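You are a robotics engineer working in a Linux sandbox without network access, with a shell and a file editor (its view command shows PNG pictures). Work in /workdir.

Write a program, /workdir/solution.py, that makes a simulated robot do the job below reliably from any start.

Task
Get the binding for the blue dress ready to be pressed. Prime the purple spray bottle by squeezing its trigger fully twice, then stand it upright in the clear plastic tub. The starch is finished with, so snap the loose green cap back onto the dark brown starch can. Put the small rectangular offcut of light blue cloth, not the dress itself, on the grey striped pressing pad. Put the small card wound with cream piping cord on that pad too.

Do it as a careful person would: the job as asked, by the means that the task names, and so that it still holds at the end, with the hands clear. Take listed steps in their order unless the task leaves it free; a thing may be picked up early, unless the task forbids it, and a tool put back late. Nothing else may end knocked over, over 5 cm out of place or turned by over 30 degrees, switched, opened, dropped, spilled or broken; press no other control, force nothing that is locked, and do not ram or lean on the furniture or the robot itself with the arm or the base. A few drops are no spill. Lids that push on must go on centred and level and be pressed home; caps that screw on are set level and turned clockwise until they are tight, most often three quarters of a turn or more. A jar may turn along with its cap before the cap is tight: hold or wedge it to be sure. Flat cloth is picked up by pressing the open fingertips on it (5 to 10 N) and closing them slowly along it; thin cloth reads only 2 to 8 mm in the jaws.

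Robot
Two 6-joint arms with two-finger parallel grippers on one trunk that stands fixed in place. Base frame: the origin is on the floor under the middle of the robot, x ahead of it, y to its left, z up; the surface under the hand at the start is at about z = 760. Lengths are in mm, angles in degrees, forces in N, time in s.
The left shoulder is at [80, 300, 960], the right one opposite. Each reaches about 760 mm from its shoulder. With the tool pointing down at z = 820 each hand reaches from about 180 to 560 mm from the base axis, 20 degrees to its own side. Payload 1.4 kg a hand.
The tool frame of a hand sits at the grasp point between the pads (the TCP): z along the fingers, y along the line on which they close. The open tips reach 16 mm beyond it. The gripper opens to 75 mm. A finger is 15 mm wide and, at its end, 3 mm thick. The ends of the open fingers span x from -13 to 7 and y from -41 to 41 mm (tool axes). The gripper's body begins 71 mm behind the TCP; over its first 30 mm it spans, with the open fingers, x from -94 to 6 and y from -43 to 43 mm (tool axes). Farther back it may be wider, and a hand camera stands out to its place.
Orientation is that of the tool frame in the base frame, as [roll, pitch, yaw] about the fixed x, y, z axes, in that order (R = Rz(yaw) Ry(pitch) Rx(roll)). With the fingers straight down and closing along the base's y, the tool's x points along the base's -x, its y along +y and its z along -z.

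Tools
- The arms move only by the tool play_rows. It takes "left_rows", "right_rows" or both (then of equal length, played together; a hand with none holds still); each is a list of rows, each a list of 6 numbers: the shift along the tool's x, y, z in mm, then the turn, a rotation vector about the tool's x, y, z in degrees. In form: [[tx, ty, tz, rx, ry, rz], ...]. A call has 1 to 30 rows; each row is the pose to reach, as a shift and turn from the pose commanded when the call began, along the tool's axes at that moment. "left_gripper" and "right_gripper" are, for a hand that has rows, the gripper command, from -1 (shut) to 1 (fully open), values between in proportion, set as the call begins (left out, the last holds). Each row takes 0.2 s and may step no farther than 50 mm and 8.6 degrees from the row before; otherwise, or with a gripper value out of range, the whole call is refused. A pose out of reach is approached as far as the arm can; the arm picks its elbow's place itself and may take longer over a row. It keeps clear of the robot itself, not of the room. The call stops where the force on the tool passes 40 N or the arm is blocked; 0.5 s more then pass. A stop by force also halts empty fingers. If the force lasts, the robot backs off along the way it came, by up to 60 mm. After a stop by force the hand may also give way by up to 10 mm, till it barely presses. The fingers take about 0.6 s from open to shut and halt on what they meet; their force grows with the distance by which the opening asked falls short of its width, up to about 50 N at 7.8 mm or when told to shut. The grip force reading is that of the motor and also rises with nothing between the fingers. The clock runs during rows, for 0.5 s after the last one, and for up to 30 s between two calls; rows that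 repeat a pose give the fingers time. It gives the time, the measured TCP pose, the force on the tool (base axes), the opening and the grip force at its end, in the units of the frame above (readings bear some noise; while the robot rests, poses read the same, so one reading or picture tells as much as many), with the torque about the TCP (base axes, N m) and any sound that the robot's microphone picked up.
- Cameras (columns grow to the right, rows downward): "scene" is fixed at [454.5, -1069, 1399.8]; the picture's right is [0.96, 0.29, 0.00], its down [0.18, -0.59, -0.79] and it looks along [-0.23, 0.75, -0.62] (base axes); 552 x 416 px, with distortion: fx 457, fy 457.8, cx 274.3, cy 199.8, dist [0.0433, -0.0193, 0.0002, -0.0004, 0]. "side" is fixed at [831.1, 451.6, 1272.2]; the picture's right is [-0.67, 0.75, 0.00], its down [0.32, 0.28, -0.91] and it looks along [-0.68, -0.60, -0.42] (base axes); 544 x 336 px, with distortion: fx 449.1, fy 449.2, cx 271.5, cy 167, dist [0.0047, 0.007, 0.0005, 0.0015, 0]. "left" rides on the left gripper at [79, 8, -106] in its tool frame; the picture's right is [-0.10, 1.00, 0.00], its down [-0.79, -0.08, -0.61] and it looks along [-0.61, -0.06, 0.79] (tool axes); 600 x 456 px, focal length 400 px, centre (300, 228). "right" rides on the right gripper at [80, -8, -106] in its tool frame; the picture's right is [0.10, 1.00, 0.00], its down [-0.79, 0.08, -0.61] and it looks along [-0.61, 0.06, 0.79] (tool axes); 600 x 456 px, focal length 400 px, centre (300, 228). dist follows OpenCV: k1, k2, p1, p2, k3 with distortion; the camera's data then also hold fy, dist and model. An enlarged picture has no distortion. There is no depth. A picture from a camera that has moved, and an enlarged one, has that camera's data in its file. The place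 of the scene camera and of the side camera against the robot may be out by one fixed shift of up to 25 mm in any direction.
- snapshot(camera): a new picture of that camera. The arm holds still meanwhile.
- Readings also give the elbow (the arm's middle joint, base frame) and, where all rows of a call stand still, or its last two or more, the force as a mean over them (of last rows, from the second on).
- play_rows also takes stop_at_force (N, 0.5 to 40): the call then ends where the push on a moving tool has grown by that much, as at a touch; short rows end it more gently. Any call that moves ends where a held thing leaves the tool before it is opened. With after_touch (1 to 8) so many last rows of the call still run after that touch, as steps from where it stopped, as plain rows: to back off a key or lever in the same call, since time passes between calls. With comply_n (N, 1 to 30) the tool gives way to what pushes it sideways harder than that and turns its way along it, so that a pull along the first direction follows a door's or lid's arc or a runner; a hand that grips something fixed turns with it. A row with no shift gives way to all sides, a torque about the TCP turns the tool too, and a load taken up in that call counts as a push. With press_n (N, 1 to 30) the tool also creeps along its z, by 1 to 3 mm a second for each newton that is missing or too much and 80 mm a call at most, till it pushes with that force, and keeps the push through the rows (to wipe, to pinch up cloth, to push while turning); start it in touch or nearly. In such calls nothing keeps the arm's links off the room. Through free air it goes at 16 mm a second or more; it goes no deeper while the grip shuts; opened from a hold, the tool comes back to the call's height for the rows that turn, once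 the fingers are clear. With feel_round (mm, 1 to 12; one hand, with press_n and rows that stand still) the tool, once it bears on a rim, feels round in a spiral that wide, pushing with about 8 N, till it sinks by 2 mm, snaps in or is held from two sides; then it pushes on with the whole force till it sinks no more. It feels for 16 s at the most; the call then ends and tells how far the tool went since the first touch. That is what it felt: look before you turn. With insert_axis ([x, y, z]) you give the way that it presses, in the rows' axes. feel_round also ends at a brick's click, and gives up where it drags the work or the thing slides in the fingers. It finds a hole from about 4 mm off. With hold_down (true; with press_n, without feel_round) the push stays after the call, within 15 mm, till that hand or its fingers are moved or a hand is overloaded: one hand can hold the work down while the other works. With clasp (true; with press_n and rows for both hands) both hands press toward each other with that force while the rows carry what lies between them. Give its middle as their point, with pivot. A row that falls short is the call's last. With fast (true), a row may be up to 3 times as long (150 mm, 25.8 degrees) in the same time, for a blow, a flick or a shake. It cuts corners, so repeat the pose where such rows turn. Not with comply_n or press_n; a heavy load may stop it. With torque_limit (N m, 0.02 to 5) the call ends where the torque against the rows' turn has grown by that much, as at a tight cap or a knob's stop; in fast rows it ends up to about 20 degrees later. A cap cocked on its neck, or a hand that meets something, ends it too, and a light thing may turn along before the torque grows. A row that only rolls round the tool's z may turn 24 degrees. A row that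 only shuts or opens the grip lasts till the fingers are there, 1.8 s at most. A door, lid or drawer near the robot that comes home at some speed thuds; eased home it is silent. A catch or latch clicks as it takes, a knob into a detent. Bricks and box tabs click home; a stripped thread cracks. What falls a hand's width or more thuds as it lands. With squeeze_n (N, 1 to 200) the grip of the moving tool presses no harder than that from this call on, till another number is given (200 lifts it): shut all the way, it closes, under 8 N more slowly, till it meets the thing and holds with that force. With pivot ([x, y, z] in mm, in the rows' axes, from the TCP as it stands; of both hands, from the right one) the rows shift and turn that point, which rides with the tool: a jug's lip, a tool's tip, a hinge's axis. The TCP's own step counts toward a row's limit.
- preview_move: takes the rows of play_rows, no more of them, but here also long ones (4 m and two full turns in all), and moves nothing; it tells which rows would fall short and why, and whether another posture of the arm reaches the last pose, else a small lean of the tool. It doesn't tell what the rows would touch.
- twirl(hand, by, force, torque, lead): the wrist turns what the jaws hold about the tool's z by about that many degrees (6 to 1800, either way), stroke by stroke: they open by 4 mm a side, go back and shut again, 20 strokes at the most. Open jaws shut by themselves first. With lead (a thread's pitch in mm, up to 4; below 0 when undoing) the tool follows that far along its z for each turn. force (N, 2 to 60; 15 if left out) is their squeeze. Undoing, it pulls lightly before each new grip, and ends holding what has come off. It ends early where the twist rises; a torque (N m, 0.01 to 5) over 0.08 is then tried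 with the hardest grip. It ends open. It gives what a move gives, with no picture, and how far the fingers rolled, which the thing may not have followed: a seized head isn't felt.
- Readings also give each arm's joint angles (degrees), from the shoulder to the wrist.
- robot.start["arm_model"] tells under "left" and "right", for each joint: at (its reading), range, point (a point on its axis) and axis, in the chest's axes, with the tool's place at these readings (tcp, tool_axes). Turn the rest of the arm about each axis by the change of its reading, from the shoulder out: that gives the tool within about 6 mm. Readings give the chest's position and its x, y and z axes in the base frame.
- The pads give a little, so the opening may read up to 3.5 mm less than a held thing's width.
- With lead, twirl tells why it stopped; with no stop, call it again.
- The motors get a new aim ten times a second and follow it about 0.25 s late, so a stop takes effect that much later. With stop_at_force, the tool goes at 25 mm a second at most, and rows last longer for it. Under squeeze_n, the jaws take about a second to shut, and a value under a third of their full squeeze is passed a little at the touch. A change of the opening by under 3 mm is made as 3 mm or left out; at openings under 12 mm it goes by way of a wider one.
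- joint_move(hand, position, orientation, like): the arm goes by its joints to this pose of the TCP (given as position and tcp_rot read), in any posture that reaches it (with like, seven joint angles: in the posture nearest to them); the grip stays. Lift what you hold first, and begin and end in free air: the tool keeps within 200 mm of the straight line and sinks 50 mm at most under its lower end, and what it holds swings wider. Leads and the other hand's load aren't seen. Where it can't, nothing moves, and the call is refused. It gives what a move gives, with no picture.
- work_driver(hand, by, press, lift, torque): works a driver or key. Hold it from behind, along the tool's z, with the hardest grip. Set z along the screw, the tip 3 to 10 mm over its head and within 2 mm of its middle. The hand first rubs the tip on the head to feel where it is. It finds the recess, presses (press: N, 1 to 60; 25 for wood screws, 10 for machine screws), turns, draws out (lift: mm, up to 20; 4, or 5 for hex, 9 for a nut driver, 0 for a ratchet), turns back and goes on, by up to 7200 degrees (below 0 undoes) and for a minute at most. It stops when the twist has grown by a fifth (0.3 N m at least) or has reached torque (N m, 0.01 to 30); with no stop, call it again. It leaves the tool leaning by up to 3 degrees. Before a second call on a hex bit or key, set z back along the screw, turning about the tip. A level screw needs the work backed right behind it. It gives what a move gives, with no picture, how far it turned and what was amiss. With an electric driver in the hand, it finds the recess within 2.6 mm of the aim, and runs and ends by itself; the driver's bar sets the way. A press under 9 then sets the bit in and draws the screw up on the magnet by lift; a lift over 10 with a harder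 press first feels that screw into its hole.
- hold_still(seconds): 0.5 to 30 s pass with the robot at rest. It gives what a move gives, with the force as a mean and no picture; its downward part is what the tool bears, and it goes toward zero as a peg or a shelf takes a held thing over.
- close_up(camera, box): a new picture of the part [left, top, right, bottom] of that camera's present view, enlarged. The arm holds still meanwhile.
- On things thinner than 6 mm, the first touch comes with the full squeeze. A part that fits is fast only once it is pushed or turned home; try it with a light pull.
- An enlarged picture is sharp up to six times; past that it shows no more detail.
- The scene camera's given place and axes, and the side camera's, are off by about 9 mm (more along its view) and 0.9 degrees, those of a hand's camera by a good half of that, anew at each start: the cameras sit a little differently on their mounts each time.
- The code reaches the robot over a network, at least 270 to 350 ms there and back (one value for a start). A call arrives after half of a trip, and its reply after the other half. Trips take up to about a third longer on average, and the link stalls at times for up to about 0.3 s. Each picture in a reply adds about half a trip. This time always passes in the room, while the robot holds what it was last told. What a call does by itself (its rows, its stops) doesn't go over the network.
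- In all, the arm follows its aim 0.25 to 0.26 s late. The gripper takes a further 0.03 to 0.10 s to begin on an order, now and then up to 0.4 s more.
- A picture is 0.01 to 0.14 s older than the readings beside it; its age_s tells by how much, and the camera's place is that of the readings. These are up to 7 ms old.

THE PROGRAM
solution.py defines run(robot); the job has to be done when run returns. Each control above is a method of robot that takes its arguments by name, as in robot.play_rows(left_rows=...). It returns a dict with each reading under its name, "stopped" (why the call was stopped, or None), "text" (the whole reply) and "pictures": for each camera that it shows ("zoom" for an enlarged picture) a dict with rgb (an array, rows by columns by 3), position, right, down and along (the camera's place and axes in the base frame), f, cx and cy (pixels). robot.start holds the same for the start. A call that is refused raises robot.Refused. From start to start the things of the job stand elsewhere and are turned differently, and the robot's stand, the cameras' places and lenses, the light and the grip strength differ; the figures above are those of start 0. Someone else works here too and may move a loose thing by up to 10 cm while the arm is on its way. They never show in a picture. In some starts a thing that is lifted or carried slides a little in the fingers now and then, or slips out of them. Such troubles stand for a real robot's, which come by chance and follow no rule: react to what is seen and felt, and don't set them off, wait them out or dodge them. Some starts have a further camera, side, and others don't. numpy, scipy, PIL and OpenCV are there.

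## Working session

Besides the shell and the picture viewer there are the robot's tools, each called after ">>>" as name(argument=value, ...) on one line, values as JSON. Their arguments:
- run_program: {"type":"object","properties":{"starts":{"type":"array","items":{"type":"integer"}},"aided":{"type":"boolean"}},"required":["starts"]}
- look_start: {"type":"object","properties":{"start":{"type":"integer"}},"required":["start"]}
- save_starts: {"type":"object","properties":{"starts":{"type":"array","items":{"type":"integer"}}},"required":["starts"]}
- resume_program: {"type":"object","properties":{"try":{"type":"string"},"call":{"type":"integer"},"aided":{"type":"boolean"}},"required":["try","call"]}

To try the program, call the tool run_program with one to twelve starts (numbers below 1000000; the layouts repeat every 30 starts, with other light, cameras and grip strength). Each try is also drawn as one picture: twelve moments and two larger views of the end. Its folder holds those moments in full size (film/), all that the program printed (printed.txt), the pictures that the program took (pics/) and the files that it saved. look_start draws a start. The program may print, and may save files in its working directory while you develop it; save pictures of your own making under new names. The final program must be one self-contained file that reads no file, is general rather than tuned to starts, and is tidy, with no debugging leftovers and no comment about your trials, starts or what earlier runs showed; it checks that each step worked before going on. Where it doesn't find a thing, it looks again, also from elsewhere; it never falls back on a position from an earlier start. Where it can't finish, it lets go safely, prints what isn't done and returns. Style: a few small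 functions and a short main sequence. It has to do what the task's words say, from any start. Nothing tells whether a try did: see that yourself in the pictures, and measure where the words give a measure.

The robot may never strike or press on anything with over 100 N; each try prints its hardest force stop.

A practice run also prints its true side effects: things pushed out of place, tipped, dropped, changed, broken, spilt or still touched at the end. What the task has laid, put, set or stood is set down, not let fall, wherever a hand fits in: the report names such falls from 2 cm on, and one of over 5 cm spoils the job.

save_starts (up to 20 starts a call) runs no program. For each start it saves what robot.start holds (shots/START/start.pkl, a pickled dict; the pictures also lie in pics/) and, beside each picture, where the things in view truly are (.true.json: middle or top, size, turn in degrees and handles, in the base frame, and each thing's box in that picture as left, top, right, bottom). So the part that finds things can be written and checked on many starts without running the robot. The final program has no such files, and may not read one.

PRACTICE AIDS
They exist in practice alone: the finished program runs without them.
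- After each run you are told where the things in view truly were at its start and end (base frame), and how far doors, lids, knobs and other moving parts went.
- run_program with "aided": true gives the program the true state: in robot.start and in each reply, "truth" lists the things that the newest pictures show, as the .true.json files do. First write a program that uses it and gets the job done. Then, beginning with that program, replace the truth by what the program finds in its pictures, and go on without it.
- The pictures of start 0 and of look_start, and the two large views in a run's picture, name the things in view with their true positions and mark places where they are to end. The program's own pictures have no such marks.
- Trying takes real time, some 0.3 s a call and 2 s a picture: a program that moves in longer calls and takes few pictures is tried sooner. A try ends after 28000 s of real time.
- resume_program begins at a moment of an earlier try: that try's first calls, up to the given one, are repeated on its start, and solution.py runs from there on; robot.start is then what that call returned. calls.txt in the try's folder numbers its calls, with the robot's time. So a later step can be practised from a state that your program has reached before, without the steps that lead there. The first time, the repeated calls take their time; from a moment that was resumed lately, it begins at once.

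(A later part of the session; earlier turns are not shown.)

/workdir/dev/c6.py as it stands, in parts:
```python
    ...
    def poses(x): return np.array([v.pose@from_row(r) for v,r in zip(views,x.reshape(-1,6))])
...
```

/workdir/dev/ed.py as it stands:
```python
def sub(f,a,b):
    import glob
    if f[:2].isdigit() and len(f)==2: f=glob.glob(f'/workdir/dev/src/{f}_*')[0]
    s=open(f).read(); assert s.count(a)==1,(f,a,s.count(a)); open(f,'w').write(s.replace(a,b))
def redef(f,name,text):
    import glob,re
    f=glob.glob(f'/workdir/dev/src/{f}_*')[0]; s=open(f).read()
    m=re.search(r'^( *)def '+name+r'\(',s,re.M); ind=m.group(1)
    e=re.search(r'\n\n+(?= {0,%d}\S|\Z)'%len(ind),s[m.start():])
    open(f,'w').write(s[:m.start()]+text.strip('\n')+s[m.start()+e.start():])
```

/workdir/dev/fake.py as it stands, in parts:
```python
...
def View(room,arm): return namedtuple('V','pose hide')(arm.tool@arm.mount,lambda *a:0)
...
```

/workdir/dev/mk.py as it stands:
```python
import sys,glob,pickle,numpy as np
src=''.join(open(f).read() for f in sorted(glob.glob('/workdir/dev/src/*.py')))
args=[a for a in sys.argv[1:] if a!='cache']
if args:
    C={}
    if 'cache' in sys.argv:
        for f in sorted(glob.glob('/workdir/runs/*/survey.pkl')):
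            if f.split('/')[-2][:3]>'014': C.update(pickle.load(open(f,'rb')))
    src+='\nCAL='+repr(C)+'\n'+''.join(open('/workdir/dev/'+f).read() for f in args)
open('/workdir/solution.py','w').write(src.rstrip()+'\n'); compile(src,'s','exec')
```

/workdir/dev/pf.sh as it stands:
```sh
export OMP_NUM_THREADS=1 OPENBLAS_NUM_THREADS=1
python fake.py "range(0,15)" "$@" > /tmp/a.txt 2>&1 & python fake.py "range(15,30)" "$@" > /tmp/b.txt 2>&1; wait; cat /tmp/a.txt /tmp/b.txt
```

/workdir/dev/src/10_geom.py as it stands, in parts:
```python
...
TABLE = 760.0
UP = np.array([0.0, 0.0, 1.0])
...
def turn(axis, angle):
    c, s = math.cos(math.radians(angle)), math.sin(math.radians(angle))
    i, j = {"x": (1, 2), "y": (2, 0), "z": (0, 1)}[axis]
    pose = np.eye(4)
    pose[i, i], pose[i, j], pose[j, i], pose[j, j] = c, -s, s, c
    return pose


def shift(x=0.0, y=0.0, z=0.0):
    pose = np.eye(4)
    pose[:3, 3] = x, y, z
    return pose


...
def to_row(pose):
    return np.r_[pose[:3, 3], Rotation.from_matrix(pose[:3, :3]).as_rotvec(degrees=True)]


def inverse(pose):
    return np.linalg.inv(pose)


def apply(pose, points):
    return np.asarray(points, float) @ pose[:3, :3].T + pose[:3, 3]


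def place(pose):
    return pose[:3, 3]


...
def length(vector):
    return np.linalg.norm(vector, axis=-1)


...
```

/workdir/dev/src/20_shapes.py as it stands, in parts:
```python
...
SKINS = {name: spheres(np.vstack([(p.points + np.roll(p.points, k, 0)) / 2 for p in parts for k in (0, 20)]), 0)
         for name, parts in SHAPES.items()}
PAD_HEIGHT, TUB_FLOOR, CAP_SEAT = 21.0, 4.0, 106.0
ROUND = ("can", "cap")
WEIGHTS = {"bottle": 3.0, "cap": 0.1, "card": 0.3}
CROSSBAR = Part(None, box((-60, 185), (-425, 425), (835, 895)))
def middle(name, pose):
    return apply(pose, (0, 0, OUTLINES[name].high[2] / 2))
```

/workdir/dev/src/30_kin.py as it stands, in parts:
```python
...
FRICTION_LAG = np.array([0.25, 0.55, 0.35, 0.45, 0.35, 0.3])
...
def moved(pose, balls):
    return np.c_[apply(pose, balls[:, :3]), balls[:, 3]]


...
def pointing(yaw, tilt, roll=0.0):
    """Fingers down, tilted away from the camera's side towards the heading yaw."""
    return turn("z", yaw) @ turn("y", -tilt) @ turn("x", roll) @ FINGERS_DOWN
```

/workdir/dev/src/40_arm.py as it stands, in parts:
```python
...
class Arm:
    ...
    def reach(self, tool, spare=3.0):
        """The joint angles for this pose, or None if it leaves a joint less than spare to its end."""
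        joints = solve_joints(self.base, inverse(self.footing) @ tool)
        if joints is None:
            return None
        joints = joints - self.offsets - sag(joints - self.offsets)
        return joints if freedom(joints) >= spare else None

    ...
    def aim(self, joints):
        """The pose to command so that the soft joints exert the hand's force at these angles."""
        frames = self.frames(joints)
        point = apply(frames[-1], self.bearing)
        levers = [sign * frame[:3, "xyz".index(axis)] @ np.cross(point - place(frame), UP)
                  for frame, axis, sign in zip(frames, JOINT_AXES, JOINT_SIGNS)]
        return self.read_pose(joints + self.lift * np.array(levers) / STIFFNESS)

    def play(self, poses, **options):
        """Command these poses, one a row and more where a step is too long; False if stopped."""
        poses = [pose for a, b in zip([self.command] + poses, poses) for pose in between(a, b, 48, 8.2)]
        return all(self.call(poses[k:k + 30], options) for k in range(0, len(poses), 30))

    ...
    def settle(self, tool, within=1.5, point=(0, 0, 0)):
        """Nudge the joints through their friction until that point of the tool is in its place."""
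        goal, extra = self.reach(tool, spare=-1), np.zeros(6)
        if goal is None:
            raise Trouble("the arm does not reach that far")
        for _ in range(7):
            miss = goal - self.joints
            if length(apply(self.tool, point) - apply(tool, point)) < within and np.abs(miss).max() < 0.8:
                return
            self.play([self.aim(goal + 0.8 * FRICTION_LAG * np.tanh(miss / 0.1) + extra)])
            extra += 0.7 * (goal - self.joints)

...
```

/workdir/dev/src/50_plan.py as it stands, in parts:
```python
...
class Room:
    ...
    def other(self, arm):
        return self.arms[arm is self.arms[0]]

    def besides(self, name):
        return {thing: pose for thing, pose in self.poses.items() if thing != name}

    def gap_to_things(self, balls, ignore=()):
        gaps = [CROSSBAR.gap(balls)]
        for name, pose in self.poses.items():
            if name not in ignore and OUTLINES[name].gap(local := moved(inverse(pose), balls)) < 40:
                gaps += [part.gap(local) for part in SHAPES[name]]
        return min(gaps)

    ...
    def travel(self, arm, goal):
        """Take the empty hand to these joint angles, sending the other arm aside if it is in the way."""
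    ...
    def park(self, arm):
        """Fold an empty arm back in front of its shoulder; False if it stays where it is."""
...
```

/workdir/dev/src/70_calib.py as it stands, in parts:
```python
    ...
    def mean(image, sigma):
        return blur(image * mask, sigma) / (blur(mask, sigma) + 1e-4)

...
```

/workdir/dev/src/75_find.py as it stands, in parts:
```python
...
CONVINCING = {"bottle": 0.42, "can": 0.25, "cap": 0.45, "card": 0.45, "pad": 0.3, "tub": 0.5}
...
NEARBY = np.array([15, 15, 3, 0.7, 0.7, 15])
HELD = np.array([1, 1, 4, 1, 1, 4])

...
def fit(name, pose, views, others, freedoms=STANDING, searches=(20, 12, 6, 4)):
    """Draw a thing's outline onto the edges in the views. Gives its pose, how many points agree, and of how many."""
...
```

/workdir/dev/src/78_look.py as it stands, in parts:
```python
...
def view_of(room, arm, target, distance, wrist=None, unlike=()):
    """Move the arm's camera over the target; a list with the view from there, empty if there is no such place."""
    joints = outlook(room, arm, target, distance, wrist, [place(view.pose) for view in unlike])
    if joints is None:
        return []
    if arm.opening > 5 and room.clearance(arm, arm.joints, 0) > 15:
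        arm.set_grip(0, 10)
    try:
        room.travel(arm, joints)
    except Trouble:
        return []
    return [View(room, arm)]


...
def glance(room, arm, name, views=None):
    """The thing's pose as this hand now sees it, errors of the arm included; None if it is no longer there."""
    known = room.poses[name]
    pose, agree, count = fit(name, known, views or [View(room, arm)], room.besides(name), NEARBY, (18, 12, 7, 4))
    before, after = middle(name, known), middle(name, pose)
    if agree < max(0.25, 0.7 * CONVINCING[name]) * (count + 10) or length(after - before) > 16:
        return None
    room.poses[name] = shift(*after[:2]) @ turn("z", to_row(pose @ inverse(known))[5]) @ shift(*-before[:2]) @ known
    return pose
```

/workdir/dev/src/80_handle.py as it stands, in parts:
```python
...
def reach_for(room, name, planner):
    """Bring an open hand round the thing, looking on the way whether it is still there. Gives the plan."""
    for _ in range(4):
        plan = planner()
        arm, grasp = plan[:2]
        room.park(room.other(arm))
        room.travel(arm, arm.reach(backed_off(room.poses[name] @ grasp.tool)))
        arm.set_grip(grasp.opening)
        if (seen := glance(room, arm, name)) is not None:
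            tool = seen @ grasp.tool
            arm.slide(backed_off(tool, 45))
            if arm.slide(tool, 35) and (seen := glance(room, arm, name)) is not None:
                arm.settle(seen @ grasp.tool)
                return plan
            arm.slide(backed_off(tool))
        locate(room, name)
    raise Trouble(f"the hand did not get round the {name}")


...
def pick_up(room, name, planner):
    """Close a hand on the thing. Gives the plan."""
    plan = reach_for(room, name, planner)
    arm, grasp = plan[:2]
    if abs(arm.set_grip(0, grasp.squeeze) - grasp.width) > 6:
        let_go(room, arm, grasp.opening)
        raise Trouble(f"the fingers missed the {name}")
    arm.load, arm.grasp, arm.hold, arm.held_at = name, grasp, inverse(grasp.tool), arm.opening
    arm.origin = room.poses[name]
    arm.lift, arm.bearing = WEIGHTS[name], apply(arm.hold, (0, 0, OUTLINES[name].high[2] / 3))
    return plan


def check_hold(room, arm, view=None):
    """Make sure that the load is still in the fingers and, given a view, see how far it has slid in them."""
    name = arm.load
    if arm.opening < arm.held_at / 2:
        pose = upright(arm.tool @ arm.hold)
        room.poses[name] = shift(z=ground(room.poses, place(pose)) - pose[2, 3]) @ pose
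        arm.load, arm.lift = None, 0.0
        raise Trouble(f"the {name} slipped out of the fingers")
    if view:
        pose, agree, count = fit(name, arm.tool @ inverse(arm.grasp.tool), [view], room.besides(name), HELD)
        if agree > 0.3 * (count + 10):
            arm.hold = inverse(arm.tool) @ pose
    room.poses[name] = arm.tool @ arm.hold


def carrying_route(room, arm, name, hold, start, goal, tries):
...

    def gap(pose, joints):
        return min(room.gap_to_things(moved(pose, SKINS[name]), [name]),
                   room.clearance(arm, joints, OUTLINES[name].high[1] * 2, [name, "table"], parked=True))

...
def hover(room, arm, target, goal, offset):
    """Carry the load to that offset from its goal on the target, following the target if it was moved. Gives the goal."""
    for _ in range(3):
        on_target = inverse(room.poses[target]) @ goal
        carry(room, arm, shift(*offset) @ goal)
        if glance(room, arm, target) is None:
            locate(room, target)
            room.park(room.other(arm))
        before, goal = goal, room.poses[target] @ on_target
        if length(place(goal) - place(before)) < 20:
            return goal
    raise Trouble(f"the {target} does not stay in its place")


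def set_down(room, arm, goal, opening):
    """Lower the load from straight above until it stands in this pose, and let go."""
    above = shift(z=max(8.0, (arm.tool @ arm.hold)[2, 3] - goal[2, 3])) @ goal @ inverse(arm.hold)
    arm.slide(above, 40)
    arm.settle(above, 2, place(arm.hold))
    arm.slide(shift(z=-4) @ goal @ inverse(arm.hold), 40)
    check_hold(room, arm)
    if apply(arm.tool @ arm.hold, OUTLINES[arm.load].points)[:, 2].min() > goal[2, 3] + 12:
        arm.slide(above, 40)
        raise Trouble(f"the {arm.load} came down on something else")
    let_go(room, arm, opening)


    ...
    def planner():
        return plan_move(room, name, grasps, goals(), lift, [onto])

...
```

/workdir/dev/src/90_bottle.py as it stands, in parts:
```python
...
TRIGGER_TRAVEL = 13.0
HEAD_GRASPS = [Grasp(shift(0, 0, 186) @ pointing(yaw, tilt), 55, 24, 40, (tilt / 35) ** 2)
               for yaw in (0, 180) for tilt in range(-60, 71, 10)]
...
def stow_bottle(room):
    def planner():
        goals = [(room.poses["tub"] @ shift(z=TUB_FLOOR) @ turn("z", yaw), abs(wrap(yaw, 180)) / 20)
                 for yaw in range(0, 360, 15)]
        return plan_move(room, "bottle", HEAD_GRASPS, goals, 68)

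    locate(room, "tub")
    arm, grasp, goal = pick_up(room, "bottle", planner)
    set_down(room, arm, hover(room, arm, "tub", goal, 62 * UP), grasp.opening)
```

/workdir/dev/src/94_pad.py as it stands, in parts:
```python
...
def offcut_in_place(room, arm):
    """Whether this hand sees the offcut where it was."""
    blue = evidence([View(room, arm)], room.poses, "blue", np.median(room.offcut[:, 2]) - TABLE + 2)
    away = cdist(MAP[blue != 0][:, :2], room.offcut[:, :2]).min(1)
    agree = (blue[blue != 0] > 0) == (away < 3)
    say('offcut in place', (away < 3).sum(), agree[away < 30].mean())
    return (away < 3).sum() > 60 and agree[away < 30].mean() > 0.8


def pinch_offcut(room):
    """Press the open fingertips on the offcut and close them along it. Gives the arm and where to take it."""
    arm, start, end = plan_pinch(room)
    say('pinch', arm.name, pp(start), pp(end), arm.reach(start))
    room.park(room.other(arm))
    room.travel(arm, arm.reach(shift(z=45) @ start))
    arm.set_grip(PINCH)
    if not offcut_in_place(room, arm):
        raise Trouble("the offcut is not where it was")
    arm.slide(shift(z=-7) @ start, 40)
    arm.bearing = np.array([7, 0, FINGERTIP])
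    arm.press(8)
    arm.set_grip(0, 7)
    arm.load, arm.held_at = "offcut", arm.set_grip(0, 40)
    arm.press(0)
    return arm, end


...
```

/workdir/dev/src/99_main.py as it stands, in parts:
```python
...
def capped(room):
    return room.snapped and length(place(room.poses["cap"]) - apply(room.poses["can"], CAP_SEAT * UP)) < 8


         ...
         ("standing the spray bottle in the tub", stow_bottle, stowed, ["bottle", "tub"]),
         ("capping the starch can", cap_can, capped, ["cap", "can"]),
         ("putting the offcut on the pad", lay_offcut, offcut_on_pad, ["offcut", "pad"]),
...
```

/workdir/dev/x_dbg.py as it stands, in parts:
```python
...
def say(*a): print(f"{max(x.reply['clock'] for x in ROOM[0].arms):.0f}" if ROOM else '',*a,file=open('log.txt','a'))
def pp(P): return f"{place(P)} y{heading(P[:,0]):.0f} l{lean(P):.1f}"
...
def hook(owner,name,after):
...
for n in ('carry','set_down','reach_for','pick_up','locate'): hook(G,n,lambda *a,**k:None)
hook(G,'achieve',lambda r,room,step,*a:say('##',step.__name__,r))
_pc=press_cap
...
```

```bash
cd /workdir/dev; cat > /tmp/e1.py <<'EOF'
import sys; sys.path.insert(0,'/workdir/dev')
from ed import *
# verification of the cap
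sub('99','''    return room.snapped and length(place(room.poses["cap"]) - apply(room.poses["can"], CAP_SEAT * UP)) < 8''',
'''    return room.snapped and room.poses["cap"][2, 3] > TABLE + CAP_SEAT - 15''')
sub('99','capped, ["cap", "can"])','capped, ["cap"])')
# held fit
sub('75','HELD = np.array([1, 1, 4, 1, 1, 4])','HELD = np.array([1, 1, 4, 1, 1, 2])')
sub('80','''    if view:
        pose, agree, count = fit(name, arm.tool @ inverse(arm.grasp.tool), [view], room.besides(name), HELD)
        if agree''','''    if view and name != "card":
        taken = arm.tool @ inverse(arm.grasp.tool)
        fits = [fit(name, shift(z=-sunk) @ taken, [view], {}, HELD, (8, 5, 3)) for sunk in range(0, 31, 6)]
        pose, agree, count = max(fits, key=lambda found: found[1] / (found[2] + 10))
        if agree''')
sub('80','''                arm.settle(seen @ grasp.tool)
                return plan
''','''                arm.settle(seen @ grasp.tool)
                miss = apply(inverse(seen @ grasp.tool), place(arm.tool))
                return arm, grasp._replace(tool=grasp.tool @ shift(miss[0], 0, miss[2])), goal
''')
sub('80','''        plan = planner()
        arm, grasp = plan[:2]
        room.park(room.other(arm))''','''        arm, grasp, goal = planner()
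        room.park(room.other(arm))''')
sub('80','''    plan = reach_for(room, name, planner)
    arm, grasp = plan[:2]
''','''    arm, grasp, goal = reach_for(room, name, planner)
''')
sub('80','''OUTLINES[name].high[2] / 3))
    return plan''','''OUTLINES[name].high[2] / 3))
    return arm, grasp, goal''')
sub('80','''    arm.settle(above, 2, place(arm.hold))
''','''    arm.settle(above, 2, place(arm.hold))
    check_hold(room, arm, View(room, arm))
''')
sub('80','''    def gap(pose, joints):
        return min(room.gap_to_things(moved(pose, SKINS[name]), [name]),
''','''    def gap(pose, joints):
        return min(*(room.gap_to_things(moved(shift(z=-sunk) @ pose, SKINS[name]), [name]) for sunk in (0, SAG_ROOM[name])),
''')
sub('20','WEIGHTS = {','SAG_ROOM = {"bottle": 22, "cap": 15, "card": 0}  # kept free below a carried thing, as it may sink in the fingers\nWEIGHTS = {')
sub('90','shift(0, 0, 186) @ pointing(yaw, tilt), 55','shift(0, 0, 181) @ pointing(yaw, tilt), 55')
sub('90','goals, 68)','goals, 90)')
sub('90','goal, 62 * UP)','goal, 84 * UP)')
sub('40','''        for _ in range(7):
            miss''','''        for _ in range(5):
            miss''')
sub('40','''            self.play([self.aim(goal + 0.8 * FRICTION_LAG * np.tanh(miss / 0.1) + extra)])
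            extra += 0.7 * (goal - self.joints)''','''            self.play([self.aim(goal + 0.5 * FRICTION_LAG * np.tanh(miss / 0.1) + extra)] * 2)
            extra += 0.8 * (goal - self.joints)''')
sub('78','''    try:
        room.travel(arm, joints)
    except Trouble:''','''    try:
        room.park(room.other(arm))
        room.travel(arm, joints)
    except Trouble:''')
sub('78','''    before, after = middle(name, known), middle(name, pose)
    if agree < max(0.25, 0.7 * CONVINCING[name]) * (count + 10) or length(after - before) > 16:
        return None
    room.poses[name] = shift(*after[:2]) @ turn("z", to_row(pose @ inverse(known))[5]) @ shift(*-before[:2]) @ known''','''    before, after, twist = middle(name, known), middle(name, pose), to_row(pose @ inverse(known))[5]
    if agree < max(0.25, 0.7 * CONVINCING[name]) * (count + 10) or length(after - before) > 16 or abs(twist) > 12:
        return None
    room.poses[name] = shift(*after[:2]) @ turn("z", twist) @ shift(*-before[:2]) @ known''')
sub('94','''    say('offcut in place', (away < 3).sum(), agree[away < 30].mean())
''','')
sub('94','''    say('pinch', arm.name, pp(start), pp(end), arm.reach(start))
''','')
sub('92','for _ in range(3):\n        seat = centre_cap','for _ in range(2):\n        seat = centre_cap')
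EOF
python /tmp/e1.py
cat >> /tmp/e2.py <<'EOF'
EOF
python - <<'EOF'
import sys; sys.path.insert(0,'/workdir/dev')
from ed import *
sub('/workdir/dev/x_dbg.py',"hook(G,'achieve'","hook(G,'plan_pinch',lambda r,room:say('pinch',r[0].name,pp(r[1]),pp(r[2])))\nhook(G,'achieve'")
EOF
time bash pf.sh prime_bottle stow_bottle cap_can lay_offcut lay_card
```

```text
0 botR57/g35/f26 botR30/g40/f52 h88 capR10/g15/f51 h151 cloR5/f49 carR20/g16/f39 h76 8s
1 botL57/g40/f31 botL30/g40/f51 h88 capL15/g36/f43 h151 cloR25/f24 carR20/g13/f31 h57 11s
2 botR50/g40/f56 h18 botL65/g40/f18 botL40/g40/f58 h88 capL25/g19/f60 h151 cloR25/f19 carR30/g28/f58 h38 9s
3 botL30/g40/f38 h18 botL65/g33/f18 botL30/g40/f49 h88 capR15/g30/f52 h151 cloR4/f18 carR0/g40/f38 h37 12s
4 botL30/g40/f49 h18 botL65/g40/f23 botL30/g40/f48 h88 capR15/g27/f49 h151 cloR4/f18 carR0/g40/f38 h37 8s
5 botR40/g40/f38 h18 botR65/g40/f13 botL40/g40/f44 h88 capR5/g15/f39 h174 cloR15/f25 carR10/g14/f49 h37 14s
6 botR40/g40/f49 h18 botR65/g33/f14 botR60/g40/f61 h88 capR15/g17/f41 h151 cloR25/f28 carR0/g40/f26 h37 7s
7 botL57/g40/f9 botL30/g40/f44 h88 capL25/g20/f46 h151 cloR15/f23 carR20/g11/f65 h37 9s
8 botL30/g40/f43 h18 botL65/g33/f22 botL30/g40/f50 h88 capR25/g34/f61 h151 cloR5/f18 carR10/g20/f60 h38 10s
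9 botL30/g40/f43 h18 botL65/g40/f20 botL40/g40/f59 h88 capL5/g15/f50 h151 cloR35/f29 carR10/g20/f43 h37 9s
10 botL30/g40/f51 h18 botL65/g34/f20 botL30/g40/f48 h88 capR15/g24/f46 h165 cloR15/f23 carR10/g29/f14 h37 11s
11 botR60/g40/f32 h18 botL65/g40/f18 botL40/g40/f59 h88 capL15/g40/f63 h151 cloR35/f28 carR30/g36/f33 h38 10s
12 botL30/g40/f49 h18 botL65/g36/f23 botL30/g40/f48 h88 capR15/g38/f49 h151 cloR15/f14 carR10/g31/f35 h58 9s
13 botL50/g40/f40 h18 botL65/g36/f13 botL50/g40/f57 h88 capR15/g10/f51 h151 cloR25/f28 carR30/g29/f27 h40 16s
14 botL65/g40/f21 botL30/g40/f45 h88 capL5/g23/f50 h151 cloR35/f34 carR20/g15/f26 h41 9s
15 botL65/g38/f23 botL30/g40/f50 h88 capR15/g29/f29 h174 cloR25/f20 carR20/g31/f41 h38 11s
16 botL57/g40/f31 botL30/g40/f50 h88 capL15/g31/f43 h151 cloR25/f24 carR10/g37/f9 h37 7s
17 botL30/g40/f49 h18 botL57/g40/f31 botL30/g40/f50 h88 capL25/g29/f50 h151 cloR35/f27 carR20/g29/f26 h38 10s
18 botR61/g40/f49 h18 botL65/g39/f21 botL40/g40/f57 h88 capR15/g17/f35 h151 cloR25/f19 carR10/g18/f37 h37 11s
19 botL57/g40/f30 botL30/g40/f44 h88 capR15/g26/f44 h151 cloR15/f25 carR0/g25/f28 h37 12s
20 botL40/g40/f37 h18 botL65/g40/f19 botL30/g40/f44 h88 capL25/g24/f55 h151 cloR35/f29 carR30/g35/f58 h38 14s
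21 botL40/g40/f41 h18 botL65/g33/f11 botL30/g40/f45 h88 capR15/g40/f57 h151 cloR15/f27 carR0/g29/f37 h37 8s
22 botL30/g40/f48 h18 botL65/g29/f23 botL30/g40/f51 h88 capR15/g38/f29 h151 cloR25/f24 carR10/g25/f21 h38 9s
23 botR50/g40/f40 h18 botL65/g40/f19 botL30/g40/f46 h88 capR15/g22/f52 h151 cloR15/f36 carR0/g11/f32 h39 9s
24 botL30/g40/f45 h18 botL65/g40/f18 botL30/g40/f45 h88 capR25/g38/f51 h151 cloR24/f24 carR0/g37/f44 h38 12s
25 botR50/g40/f43 h18 botL65/g38/f11 botL30/g40/f44 h88 capL25/g34/f54 h151 cloR25/f34 carR20/g38/f46 h39 9s
26 botL40/g40/f48 h18 botL65/g40/f18 botL40/g40/f56 h88 capR15/g34/f44 h151 cloR15/f28 carR10/g26/f49 h37 12s
27 botL65/g40/f13 botL40/g40/f52 h88 capR15/g38/f35 h151 cloR25/f19 carL28/g23/f14 carR30/g36/f34 h86 15s
28 botL30/g40/f49 h18 botL65/g33/f23 botL30/g40/f48 h88 capL5/g23/f56 h151 cloR25/f24 carR10/g40/f39 h37 10s
29 botR50/g40/f73 h18 botL65/g40/f23 botL30/g40/f49 h88 capR15/g32/f54 h151 cloR4/f18 carR10/g25/f47 h40 9s
real	2m41.561s
user	5m13.078s
sys	0m0.160s
```

```bash
cd /workdir/dev; python mk.py cache x_dbg.py
```

```text
(no output)
```

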